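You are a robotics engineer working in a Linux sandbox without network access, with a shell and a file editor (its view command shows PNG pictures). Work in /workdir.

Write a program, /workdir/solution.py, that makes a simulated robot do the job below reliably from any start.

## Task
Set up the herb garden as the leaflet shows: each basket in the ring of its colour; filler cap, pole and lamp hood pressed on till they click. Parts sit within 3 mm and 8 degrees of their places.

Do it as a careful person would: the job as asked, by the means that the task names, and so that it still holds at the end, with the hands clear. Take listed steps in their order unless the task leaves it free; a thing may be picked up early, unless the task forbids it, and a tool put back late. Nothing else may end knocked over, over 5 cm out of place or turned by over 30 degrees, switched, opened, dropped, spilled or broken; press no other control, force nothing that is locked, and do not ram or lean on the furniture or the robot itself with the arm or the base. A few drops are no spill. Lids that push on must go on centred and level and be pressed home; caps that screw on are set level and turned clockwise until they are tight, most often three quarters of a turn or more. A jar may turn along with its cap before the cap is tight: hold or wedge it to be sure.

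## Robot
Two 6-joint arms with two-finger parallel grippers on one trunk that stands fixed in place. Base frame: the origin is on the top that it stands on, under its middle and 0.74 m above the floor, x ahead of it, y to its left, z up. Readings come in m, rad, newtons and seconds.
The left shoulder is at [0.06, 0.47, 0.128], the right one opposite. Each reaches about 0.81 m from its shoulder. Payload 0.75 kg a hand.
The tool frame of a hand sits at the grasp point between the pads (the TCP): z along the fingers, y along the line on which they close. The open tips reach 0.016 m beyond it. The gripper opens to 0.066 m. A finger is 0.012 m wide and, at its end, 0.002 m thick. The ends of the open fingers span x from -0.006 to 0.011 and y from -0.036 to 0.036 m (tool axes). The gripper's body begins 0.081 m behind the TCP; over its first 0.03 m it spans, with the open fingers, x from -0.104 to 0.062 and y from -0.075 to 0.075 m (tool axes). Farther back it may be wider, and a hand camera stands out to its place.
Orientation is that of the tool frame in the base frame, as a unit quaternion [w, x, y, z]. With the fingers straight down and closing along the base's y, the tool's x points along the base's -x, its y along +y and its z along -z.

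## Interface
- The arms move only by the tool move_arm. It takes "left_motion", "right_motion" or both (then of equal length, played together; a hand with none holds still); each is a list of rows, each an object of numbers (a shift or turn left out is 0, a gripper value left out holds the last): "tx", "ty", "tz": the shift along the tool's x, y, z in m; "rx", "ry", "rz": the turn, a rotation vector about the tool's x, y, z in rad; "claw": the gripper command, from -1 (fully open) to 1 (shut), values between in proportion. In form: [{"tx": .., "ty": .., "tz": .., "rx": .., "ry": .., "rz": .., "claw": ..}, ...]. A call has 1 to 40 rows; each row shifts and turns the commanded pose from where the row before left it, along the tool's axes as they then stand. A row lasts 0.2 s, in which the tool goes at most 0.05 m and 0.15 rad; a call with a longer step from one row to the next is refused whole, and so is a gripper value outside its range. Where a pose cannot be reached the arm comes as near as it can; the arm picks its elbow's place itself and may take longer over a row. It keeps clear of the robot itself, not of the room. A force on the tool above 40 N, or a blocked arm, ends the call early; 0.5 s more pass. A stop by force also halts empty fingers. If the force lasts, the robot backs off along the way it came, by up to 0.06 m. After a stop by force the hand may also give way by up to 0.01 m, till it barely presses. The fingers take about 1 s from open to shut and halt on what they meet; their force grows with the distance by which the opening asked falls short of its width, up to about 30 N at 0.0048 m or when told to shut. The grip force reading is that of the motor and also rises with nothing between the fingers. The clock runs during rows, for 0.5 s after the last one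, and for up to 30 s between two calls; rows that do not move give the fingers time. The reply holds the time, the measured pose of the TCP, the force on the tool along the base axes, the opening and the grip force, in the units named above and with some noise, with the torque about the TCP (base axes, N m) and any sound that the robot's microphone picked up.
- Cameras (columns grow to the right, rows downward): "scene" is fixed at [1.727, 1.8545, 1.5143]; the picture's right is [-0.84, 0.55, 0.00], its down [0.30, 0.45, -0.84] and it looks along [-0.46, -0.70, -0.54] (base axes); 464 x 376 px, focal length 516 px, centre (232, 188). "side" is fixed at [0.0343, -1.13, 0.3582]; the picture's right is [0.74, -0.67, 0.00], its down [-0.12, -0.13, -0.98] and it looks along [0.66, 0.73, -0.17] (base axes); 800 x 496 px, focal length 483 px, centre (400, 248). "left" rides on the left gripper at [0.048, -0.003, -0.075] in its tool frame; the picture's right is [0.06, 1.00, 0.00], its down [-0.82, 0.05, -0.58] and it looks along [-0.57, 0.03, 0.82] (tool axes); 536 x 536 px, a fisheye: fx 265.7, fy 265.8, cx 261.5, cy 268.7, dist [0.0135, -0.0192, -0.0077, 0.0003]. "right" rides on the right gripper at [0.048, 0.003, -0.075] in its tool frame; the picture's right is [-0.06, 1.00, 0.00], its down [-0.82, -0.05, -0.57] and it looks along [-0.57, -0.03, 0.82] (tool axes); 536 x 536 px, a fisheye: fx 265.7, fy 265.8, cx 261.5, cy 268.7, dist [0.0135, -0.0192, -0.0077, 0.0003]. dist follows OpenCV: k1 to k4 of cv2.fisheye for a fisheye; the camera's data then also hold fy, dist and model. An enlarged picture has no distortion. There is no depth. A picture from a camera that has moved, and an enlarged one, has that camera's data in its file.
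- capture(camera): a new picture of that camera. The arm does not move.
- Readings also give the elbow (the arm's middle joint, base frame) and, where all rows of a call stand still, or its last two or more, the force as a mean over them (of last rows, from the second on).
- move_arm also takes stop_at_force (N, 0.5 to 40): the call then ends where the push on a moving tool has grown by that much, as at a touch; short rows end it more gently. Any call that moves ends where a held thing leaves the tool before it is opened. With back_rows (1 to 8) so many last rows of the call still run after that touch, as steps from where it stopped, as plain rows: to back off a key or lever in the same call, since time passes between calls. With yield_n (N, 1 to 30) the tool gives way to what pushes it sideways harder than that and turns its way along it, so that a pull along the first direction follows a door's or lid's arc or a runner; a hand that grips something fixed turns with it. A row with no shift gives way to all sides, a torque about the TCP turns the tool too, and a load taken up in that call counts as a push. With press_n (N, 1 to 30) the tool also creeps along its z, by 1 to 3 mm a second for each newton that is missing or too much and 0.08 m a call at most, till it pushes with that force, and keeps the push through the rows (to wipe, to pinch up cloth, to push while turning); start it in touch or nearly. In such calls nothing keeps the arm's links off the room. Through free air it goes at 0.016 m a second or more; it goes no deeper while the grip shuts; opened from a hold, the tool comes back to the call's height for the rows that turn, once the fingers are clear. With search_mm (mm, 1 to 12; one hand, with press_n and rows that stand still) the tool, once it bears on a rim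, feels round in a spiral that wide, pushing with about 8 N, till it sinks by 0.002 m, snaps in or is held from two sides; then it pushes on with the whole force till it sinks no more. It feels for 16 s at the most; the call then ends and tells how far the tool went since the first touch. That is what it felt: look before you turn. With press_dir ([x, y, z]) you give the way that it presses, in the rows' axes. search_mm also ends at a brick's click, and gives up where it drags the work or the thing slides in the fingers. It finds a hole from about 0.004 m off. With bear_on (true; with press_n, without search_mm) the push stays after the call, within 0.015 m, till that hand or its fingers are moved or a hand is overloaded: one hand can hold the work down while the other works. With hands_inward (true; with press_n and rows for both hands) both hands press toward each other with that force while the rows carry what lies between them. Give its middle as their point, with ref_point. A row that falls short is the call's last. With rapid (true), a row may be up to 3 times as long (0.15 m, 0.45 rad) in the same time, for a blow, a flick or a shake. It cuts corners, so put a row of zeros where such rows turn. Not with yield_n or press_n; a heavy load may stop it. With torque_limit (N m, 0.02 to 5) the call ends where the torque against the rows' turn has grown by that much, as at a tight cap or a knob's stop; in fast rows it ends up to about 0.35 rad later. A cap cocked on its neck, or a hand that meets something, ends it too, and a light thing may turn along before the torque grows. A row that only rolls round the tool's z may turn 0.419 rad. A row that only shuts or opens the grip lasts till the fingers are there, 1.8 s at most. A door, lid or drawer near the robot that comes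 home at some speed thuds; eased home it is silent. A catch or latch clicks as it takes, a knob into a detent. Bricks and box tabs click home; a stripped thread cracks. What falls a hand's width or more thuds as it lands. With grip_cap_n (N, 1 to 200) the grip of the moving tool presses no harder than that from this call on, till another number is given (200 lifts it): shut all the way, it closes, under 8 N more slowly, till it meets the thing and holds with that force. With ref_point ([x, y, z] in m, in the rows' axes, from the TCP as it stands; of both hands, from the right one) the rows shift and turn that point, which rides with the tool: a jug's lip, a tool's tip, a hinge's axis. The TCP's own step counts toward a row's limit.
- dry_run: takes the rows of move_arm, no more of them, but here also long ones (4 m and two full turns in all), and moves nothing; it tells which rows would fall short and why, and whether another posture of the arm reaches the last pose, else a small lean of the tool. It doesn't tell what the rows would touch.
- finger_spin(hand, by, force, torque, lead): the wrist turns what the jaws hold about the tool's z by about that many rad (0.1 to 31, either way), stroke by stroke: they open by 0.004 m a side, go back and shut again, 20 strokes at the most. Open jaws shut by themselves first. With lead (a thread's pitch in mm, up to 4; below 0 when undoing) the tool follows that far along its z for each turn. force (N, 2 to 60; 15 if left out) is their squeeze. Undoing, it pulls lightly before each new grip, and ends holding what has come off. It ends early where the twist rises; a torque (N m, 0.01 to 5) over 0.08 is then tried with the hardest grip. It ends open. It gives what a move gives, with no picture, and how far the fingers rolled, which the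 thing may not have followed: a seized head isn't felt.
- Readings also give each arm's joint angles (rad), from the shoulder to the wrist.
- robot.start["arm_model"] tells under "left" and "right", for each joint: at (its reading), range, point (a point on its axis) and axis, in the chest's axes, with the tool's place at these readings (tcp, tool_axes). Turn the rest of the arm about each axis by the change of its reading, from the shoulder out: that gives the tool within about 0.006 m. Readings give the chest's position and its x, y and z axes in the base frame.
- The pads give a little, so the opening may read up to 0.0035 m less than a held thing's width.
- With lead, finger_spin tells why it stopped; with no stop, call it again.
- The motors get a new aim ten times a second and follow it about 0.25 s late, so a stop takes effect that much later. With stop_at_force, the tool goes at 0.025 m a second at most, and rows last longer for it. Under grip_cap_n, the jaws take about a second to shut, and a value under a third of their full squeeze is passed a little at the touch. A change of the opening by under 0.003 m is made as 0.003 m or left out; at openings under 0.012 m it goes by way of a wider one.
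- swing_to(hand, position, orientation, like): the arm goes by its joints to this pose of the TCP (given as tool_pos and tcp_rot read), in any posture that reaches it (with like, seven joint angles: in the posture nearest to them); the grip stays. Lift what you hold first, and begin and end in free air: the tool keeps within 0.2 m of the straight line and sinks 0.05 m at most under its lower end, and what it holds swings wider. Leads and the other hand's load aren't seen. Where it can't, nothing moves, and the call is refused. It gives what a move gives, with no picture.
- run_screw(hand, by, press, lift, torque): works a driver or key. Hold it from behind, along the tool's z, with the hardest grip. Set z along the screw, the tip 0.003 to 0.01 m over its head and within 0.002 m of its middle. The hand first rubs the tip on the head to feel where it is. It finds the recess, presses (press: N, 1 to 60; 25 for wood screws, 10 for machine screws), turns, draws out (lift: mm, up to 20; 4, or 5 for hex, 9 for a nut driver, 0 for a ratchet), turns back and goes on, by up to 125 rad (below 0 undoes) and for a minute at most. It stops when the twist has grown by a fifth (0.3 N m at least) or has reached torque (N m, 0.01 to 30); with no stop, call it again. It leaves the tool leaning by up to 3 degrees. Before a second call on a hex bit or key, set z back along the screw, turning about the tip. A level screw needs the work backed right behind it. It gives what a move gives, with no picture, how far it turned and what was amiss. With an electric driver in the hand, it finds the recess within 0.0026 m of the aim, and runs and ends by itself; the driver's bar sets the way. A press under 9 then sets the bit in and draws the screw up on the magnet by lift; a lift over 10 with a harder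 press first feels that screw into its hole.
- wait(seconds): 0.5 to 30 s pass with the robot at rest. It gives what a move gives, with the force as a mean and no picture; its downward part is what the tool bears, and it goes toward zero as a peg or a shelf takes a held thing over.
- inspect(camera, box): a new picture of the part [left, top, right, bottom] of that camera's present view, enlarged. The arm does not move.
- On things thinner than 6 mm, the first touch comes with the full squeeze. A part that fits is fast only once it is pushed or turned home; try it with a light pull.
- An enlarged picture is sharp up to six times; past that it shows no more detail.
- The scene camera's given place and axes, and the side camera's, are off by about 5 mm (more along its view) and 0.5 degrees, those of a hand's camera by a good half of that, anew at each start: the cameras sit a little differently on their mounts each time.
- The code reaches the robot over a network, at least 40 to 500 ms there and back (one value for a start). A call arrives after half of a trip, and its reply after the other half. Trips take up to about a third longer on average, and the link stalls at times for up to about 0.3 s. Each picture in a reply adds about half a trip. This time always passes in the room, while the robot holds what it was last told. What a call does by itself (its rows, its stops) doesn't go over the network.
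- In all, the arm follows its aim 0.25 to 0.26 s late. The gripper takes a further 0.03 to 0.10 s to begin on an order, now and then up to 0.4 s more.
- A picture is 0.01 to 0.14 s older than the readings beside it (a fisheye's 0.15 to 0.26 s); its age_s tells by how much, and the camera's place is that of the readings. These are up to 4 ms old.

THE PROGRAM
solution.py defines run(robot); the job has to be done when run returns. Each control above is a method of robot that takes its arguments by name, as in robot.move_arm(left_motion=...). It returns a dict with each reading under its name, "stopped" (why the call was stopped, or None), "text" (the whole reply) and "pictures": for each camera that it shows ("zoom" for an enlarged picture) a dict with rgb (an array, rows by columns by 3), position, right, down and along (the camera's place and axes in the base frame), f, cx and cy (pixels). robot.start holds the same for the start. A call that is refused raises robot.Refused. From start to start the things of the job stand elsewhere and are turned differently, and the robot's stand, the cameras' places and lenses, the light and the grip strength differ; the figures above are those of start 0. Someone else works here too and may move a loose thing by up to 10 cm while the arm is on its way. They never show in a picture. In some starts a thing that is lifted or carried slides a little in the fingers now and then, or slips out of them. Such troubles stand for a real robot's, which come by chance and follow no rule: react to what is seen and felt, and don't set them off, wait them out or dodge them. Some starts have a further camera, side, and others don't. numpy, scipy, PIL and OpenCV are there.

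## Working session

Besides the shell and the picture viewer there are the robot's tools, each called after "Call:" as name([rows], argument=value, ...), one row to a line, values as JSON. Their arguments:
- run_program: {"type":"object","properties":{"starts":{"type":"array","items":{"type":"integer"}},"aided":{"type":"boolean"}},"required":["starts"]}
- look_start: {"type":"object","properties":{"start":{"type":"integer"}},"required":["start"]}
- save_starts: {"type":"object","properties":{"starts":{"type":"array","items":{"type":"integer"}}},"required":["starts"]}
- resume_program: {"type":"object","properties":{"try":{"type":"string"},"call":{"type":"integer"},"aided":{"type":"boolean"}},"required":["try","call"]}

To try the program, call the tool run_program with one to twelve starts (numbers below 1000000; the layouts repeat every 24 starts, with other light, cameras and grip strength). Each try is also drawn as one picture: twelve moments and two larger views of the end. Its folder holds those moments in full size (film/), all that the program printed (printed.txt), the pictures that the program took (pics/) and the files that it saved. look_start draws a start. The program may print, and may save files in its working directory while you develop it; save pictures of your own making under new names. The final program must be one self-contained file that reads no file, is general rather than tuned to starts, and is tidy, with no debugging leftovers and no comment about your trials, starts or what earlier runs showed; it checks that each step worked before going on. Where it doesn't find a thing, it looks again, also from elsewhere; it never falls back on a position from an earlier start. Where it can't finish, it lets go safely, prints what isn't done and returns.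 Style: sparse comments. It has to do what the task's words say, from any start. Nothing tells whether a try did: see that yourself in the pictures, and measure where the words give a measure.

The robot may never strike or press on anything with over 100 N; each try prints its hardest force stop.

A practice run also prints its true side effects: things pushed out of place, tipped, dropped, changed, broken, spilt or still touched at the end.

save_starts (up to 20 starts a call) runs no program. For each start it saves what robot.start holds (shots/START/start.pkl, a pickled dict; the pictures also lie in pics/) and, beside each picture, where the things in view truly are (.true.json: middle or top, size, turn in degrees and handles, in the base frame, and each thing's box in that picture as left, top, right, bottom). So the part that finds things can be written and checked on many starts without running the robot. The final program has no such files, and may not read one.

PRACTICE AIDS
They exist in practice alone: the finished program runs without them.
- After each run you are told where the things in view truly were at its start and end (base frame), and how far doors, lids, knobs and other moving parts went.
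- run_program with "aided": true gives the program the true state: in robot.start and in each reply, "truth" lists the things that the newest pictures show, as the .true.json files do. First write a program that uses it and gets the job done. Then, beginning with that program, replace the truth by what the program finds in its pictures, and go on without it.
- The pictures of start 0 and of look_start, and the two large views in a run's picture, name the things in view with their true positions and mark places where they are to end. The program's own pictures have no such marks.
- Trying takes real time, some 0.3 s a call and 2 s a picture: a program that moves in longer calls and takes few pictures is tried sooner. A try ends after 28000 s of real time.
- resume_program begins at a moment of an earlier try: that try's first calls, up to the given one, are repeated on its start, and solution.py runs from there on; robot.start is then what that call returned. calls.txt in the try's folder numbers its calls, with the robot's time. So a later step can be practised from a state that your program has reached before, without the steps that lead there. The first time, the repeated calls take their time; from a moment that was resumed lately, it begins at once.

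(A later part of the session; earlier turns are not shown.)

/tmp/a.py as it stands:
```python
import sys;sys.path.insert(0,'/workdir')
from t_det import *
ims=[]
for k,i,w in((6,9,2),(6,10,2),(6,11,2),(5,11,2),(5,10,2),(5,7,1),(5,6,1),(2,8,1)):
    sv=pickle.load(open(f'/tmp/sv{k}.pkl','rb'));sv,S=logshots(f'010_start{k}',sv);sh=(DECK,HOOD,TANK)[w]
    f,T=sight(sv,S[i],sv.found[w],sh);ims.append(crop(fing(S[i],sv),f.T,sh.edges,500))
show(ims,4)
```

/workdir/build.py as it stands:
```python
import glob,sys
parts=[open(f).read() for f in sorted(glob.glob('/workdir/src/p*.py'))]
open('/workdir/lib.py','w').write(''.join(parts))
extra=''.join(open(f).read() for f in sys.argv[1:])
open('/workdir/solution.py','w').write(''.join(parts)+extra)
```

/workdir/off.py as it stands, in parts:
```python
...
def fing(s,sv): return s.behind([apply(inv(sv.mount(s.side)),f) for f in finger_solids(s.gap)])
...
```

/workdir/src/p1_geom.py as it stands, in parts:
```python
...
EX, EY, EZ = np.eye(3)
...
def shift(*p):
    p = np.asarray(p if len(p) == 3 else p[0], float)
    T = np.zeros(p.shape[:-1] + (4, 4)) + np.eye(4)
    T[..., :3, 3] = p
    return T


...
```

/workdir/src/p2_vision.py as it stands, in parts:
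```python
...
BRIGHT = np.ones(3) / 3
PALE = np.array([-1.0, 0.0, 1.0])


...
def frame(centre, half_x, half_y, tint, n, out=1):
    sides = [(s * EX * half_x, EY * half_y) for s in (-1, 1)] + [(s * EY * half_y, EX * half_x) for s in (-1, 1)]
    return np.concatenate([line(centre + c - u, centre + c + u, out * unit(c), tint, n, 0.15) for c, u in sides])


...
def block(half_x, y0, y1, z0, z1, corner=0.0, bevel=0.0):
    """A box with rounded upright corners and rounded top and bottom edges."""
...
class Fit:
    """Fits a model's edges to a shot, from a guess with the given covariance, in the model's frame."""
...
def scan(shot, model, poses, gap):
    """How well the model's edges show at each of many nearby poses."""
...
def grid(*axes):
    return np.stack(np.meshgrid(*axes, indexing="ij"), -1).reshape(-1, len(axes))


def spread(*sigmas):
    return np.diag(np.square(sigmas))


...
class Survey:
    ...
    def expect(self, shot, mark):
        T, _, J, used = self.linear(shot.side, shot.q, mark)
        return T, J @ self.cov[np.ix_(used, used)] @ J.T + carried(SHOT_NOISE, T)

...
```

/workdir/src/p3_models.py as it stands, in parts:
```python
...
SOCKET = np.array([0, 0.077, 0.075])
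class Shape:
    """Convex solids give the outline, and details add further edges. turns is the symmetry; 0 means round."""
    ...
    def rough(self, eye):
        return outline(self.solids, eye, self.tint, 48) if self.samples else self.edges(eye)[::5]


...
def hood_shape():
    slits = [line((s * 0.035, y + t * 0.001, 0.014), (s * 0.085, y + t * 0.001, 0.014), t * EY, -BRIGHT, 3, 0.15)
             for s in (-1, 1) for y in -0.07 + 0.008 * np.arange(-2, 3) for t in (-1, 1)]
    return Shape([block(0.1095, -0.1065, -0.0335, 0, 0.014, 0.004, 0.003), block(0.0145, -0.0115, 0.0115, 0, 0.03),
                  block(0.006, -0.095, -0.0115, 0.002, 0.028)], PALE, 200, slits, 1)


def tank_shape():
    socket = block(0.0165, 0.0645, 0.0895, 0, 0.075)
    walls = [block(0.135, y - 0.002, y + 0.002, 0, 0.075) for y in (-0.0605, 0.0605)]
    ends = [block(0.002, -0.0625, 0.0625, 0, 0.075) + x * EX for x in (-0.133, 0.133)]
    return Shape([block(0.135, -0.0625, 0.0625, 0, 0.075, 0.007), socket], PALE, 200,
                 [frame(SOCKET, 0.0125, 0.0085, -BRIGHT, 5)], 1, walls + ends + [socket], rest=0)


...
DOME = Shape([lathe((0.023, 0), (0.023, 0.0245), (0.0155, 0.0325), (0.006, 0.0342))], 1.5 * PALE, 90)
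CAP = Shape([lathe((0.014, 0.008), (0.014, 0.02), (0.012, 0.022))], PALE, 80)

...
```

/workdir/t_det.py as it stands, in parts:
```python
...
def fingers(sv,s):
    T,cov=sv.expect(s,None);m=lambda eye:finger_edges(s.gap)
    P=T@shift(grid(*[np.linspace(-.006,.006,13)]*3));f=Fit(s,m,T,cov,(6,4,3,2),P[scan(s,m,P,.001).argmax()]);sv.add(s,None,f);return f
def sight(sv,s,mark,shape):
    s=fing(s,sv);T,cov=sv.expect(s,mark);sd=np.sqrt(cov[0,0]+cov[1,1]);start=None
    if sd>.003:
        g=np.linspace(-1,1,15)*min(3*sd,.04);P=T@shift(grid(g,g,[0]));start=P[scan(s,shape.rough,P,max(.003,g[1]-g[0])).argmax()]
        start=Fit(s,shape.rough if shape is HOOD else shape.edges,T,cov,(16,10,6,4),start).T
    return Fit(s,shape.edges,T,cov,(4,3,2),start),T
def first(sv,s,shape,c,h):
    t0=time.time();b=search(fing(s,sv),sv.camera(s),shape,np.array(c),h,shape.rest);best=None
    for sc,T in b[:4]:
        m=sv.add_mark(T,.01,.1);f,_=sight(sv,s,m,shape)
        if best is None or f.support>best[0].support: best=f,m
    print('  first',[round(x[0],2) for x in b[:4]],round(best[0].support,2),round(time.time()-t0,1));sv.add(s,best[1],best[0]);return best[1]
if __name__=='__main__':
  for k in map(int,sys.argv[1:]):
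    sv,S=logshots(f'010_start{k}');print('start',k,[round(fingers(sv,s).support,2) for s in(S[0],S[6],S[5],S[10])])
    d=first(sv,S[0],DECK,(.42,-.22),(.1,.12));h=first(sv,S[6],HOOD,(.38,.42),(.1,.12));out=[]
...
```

View /tmp/m.png

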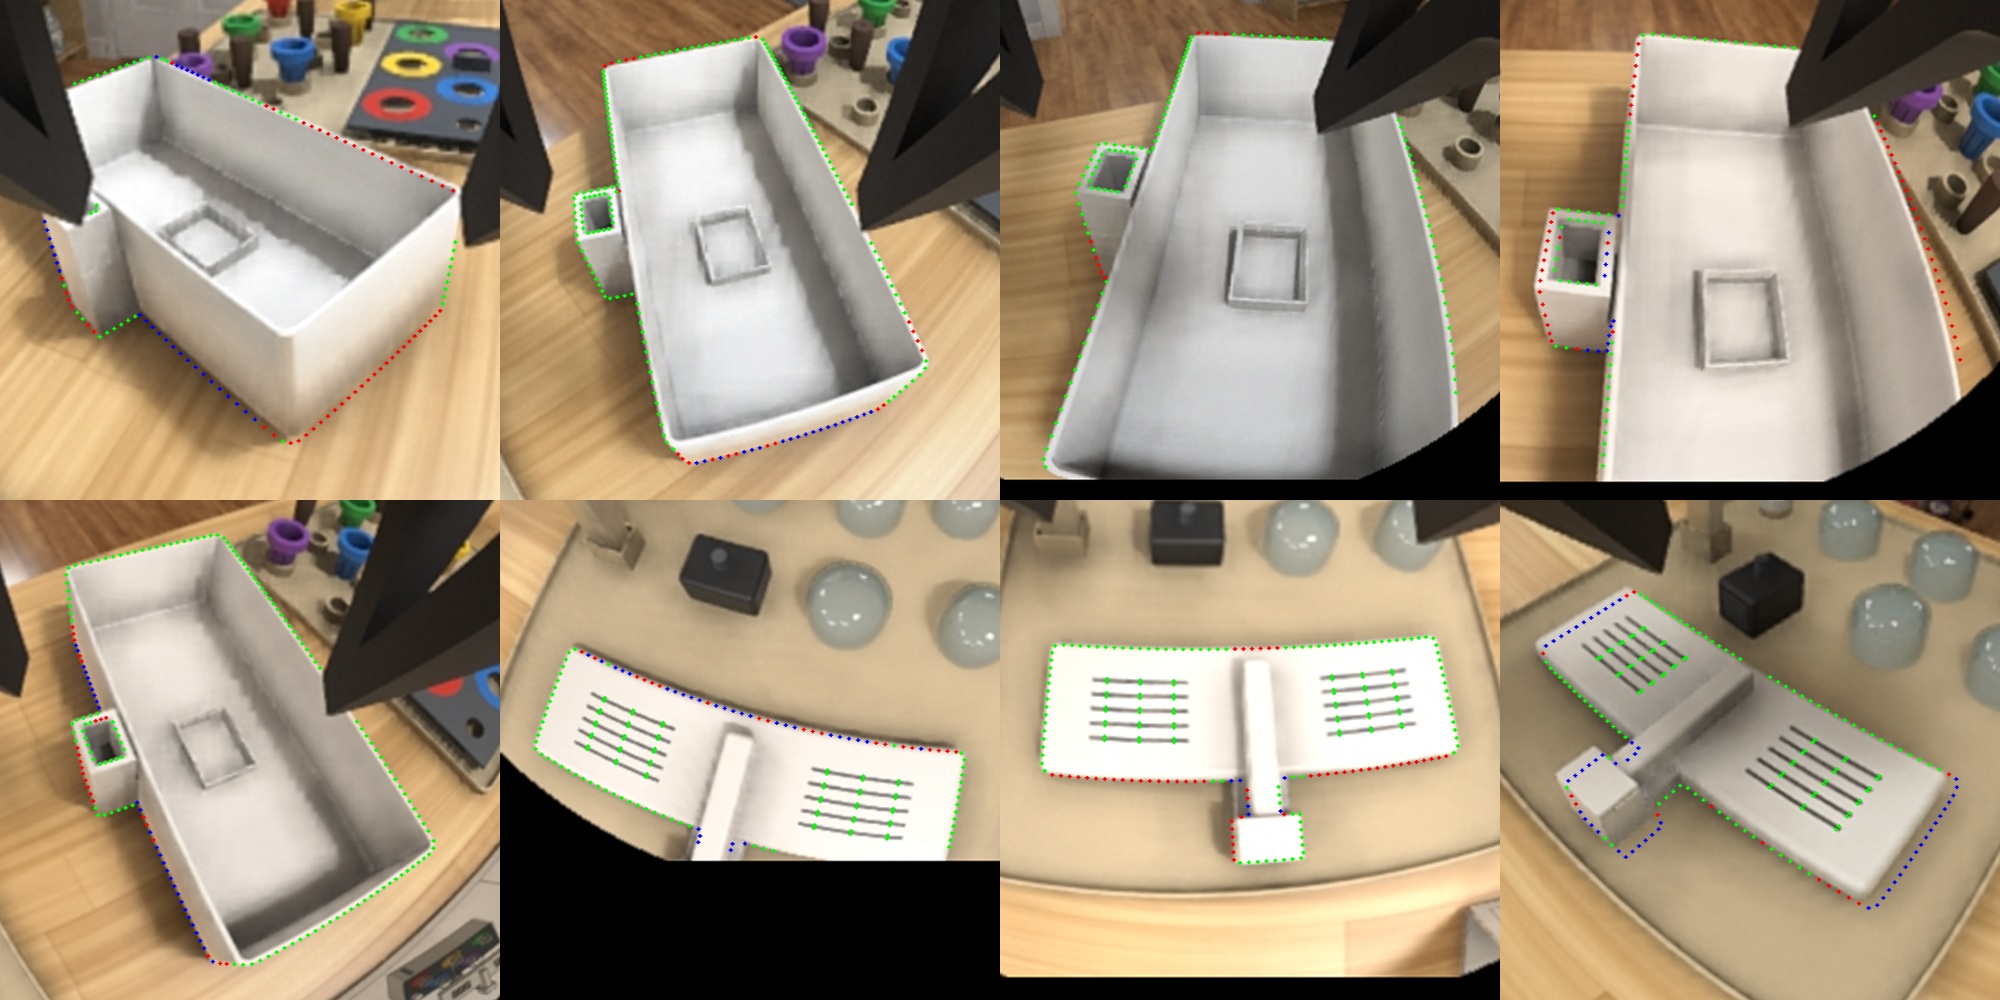

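```bash
cd /workdir && python3 - <<'E'
s=open('src/p2_vision.py').read()
s=s.replace('PALE = np.array([-1.0, 0.0, 1.0])','PALE = np.array([-1.0, 0.0, 1.0])\nWHITE = np.array([-0.3, 0.2, 0.9])')
s=s.replace('''def spread(''','''def settle(shot, shape, guess, cov):
    """Fits a shape whose place may be well off the guess."""
    T, doubt = guess, np.sqrt(cov[0, 0] + cov[1, 1])
    for span, spans in ((min(3 * doubt, 0.04), (14, 9, 6, 4)), (min(3 * doubt, 0.009), (6, 4))):
        if span > 0.004:
            g = np.linspace(-span, span, 13)
            poses = T @ shift(grid(g, g, [0]))
            start = poses[scan(shot, shape.rough, poses, max(0.002, g[1] - g[0])).argmax()]
            T = Fit(shot, shape.rough, guess, cov, spans[doubt < 0.005:], start).T
    return Fit(shot, shape.edges, guess, cov, (4, 3, 2), T)


def spread(''')
open('src/p2_vision.py','w').write(s)
s=open('src/p3_models.py').read()
s=s.replace('PALE, 200, slits','WHITE, 200, slits').replace('''PALE, 200,
                 [frame(SOCKET, 0.0125, 0.0085, -BRIGHT, 5)], 1,''','''WHITE, 200, details, 1,
                ''').replace("    return Shape([block(0.135, -0.0625, 0.0625, 0, 0.075, 0.007)","""    details = [frame(SOCKET, 0.0125, 0.0085, -BRIGHT, 5), frame(0.075 * EZ, 0.1318, 0.0593, BRIGHT, 14, -1),
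               frame(0.011 * EZ, 0.0265, 0.0205, BRIGHT, 5), frame(0.011 * EZ, 0.0245, 0.0185, BRIGHT, 5, -1)]
    return Shape([block(0.135, -0.0625, 0.0625, 0, 0.075, 0.007)""").replace('(0.012, 0.022))], PALE','(0.012, 0.022))], WHITE').replace('self.tint, 48)','self.tint, 64)')
open('src/p3_models.py','w').write(s)
s=open('t_det.py').read()
a=s.index('def sight');b=s.index('def first')
s=s[:a]+'''def sight(sv,s,mark,shape):
    s=fing(s,sv);T,cov=sv.expect(s,mark);return settle(s,shape,T,cov),T
'''+s[b:]
s=s.replace("[round(x[0],2) for x in b[:4]]","np.round([x[0] for x in b[:4]],2)").replace("[round(fingers(sv,s).support,2) for s in(S[0],S[6],S[5],S[10])]","np.round([fingers(sv,s).support for s in(S[0],S[6],S[5],S[10])],2)")
open('t_det.py','w').write(s)
E
python3 build.py; python3 t_det.py 0 2 3 4 5 6 7 8 | grep -v first; python3 /tmp/a.py
```

```text
start 0 [1.   0.97 0.99 0.93]Traceback (most recent call last):
  File "/workdir/t_det.py", line 17, in <module>
    d=first(sv,S[0],DECK,(.42,-.22),(.1,.12));h=first(sv,S[6],HOOD,(.38,.42),(.1,.12));out=[]
  File "/workdir/t_det.py", line 11, in first
    m=sv.add_mark(T,.01,.1);f,_=sight(sv,s,m,shape)
                                ~~~~~^^^^^^^^^^^^^^
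  File "/workdir/t_det.py", line 7, in sight
    s=fing(s,sv);T,cov=sv.expect(s,mark);return settle(s,shape,T,cov),T
                                                ~~~~~~^^^^^^^^^^^^^^^
  File "/workdir/lib.py", line 324, in settle
    T = Fit(shot, shape.rough, guess, cov, spans[doubt < 0.005:], start).T
                                           ~~~~~^^^^^^^^^^^^^^^^
TypeError: slice indices must be integers or None or have an __index__ method
Traceback (most recent call last):
  File "/tmp/a.py", line 6, in <module>
    f,T=sight(sv,S[i],sv.found[w],sh);ims.append(crop(fing(S[i],sv),f.T,sh.edges,500))
        ~~~~~^^^^^^^^^^^^^^^^^^^^^^^^
  File "/workdir/t_det.py", line 7, in sight
    s=fing(s,sv);T,cov=sv.expect(s,mark);return settle(s,shape,T,cov),T
                                                ~~~~~~^^^^^^^^^^^^^^^
  File "/workdir/lib.py", line 324, in settle
    T = Fit(shot, shape.rough, guess, cov, spans[doubt < 0.005:], start).T
                                           ~~~~~^^^^^^^^^^^^^^^^
TypeError: slice indices must be integers or None or have an __index__ method
```

View /tmp/m.png

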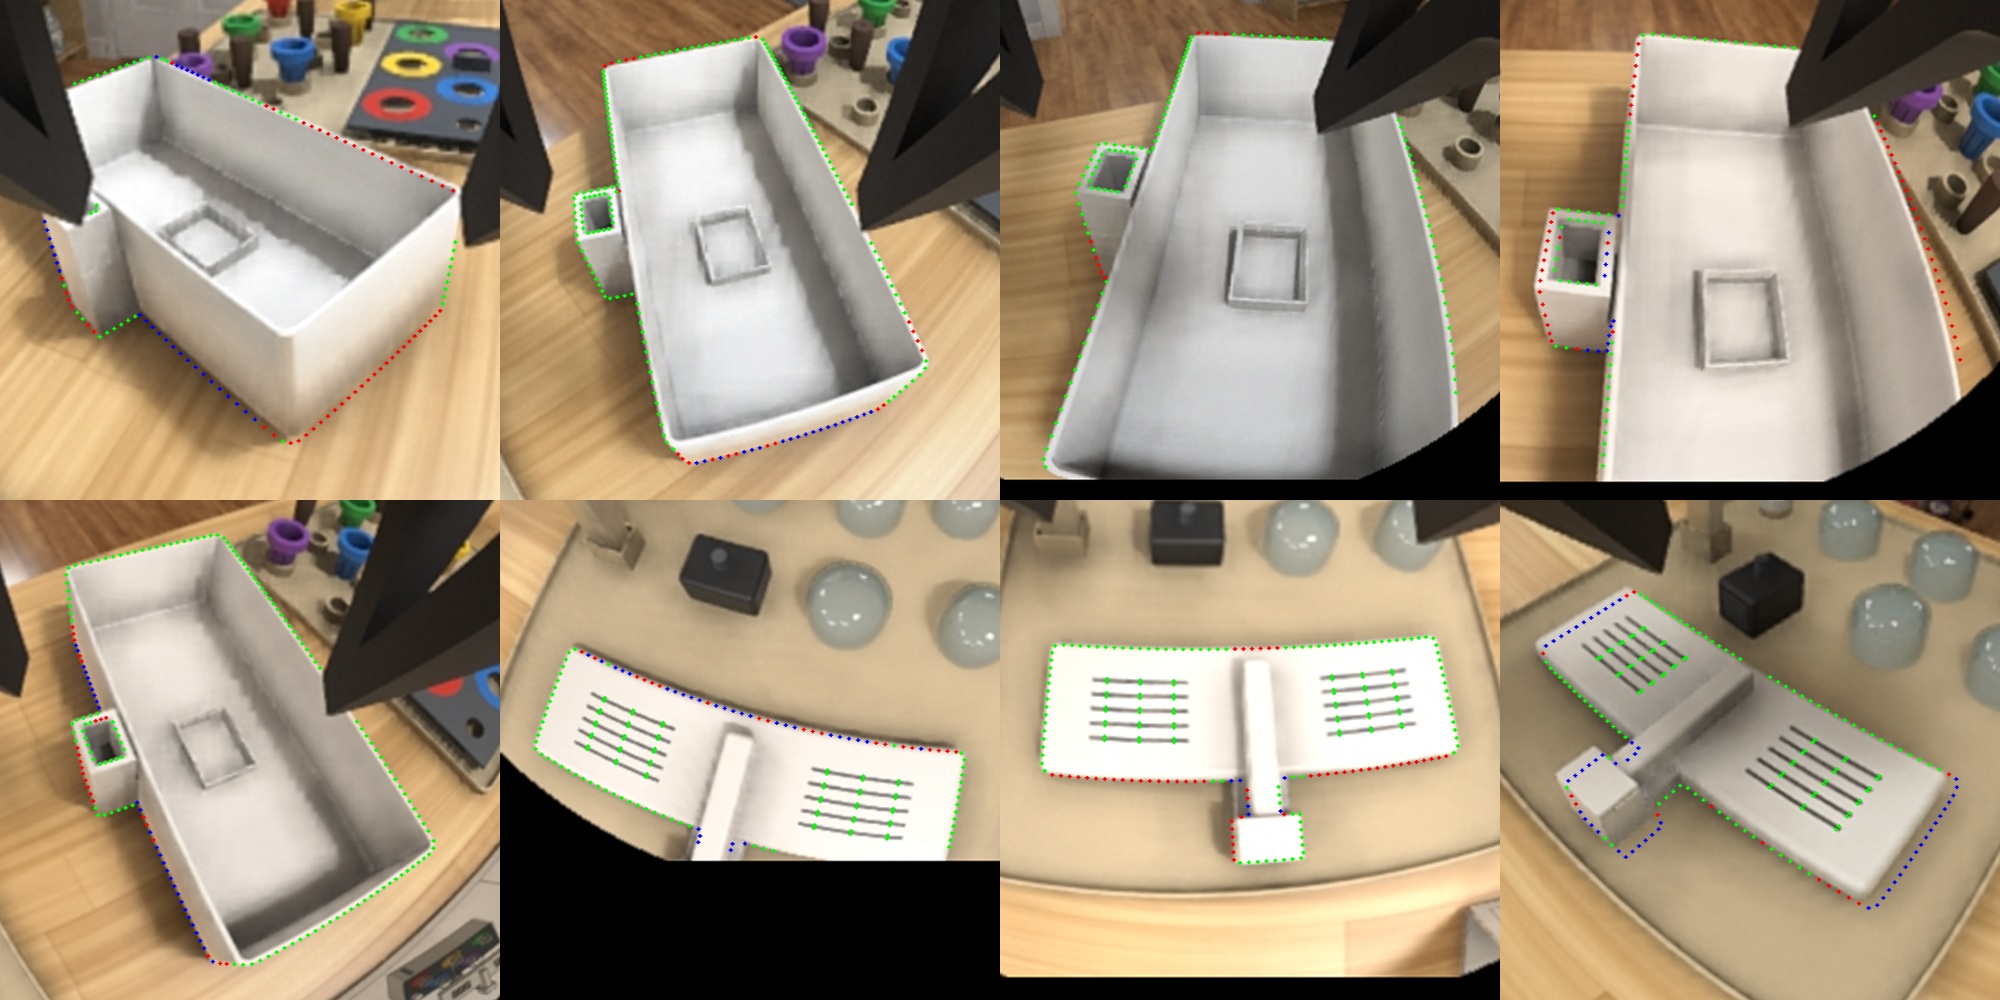

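```bash
cd /workdir && ls -la . src && wc -l src/*.py *.py
```

```text
.:
total 276
drwxr-xr-x  8 agent agent  4096 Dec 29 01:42 .
drwxr-xr-x 22 root  root   4096 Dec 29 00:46 ..
drwx------  3 agent agent  4096 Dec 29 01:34 .config
-rw-r--r--  1 agent agent   251 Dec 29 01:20 build.py
-rw-r--r--  1 agent agent  1948 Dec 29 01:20 cal8.py
-rw-r--r--  1 agent agent  1799 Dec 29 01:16 calfit.py
-rw-r--r--  1 agent agent  3256 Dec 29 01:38 dev.py
-rw-r--r--  1 agent agent  5195 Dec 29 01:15 eng.py
-rw-r--r--  1 agent agent  2257 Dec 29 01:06 expl.py
-rw-r--r--  1 agent agent  2706 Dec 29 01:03 kin.py
-rw-r--r--  1 agent agent 28272 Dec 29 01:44 lib.py
-rw-r--r--  1 agent agent  2124 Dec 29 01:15 m_deck.py
-rw-r--r--  1 agent agent  1547 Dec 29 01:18 m_fing.py
-rw-r--r--  1 agent agent  3030 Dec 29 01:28 m_parts.py
-rw-r--r--  1 agent agent  2486 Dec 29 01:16 m_tank.py
-rw-r--r--  1 agent agent   663 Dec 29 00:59 mont.py
-rw-r--r--  1 agent agent  3904 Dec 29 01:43 off.py
drwxr-xr-x  2 agent agent  4096 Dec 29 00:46 pics
drwxr-xr-x 18 agent agent  4096 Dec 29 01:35 runs
-rw-r--r--  1 agent agent  1852 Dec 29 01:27 shape.py
drwxr-xr-x 26 agent agent  4096 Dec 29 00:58 shots
-rw-r--r--  1 agent agent 28272 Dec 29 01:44 solution.py
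drwxr-xr-x  2 agent agent  4096 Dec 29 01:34 src
drwxr-xr-x  3 agent agent  4096 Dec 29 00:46 start0
-rw-r--r--  1 agent agent 55459 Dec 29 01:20 sv0.pkl
-rw-r--r--  1 agent agent 52875 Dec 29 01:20 sv1.pkl
-rw-r--r--  1 agent agent  1792 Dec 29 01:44 t_det.py
-rw-r--r--  1 agent agent   649 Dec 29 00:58 truth.py
-rw-r--r--  1 agent agent  1027 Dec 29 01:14 vis0.py
-rw-r--r--  1 agent agent  2230 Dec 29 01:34 x_survey.py

src:
total 44
drwxr-xr-x 2 agent agent  4096 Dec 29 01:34 .
drwxr-xr-x 8 agent agent  4096 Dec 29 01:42 ..
-rw-r--r-- 1 agent agent  3832 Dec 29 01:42 p1_geom.py
-rw-r--r-- 1 agent agent 13653 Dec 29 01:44 p2_vision.py
-rw-r--r-- 1 agent agent  5870 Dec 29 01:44 p3_models.py
-rw-r--r-- 1 agent agent  4917 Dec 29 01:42 p4_arm.py
   126 src/p1_geom.py
   301 src/p2_vision.py
   117 src/p3_models.py
   127 src/p4_arm.py
     5 build.py
    32 cal8.py
    35 calfit.py
   101 dev.py
    92 eng.py
    42 expl.py
    60 kin.py
   671 lib.py
    32 m_deck.py
    28 m_fing.py
    51 m_parts.py
    42 m_tank.py
    14 mont.py
    67 off.py
    33 shape.py
   671 solution.py
    29 t_det.py
    15 truth.py
    21 vis0.py
    39 x_survey.py
  2751 total
```

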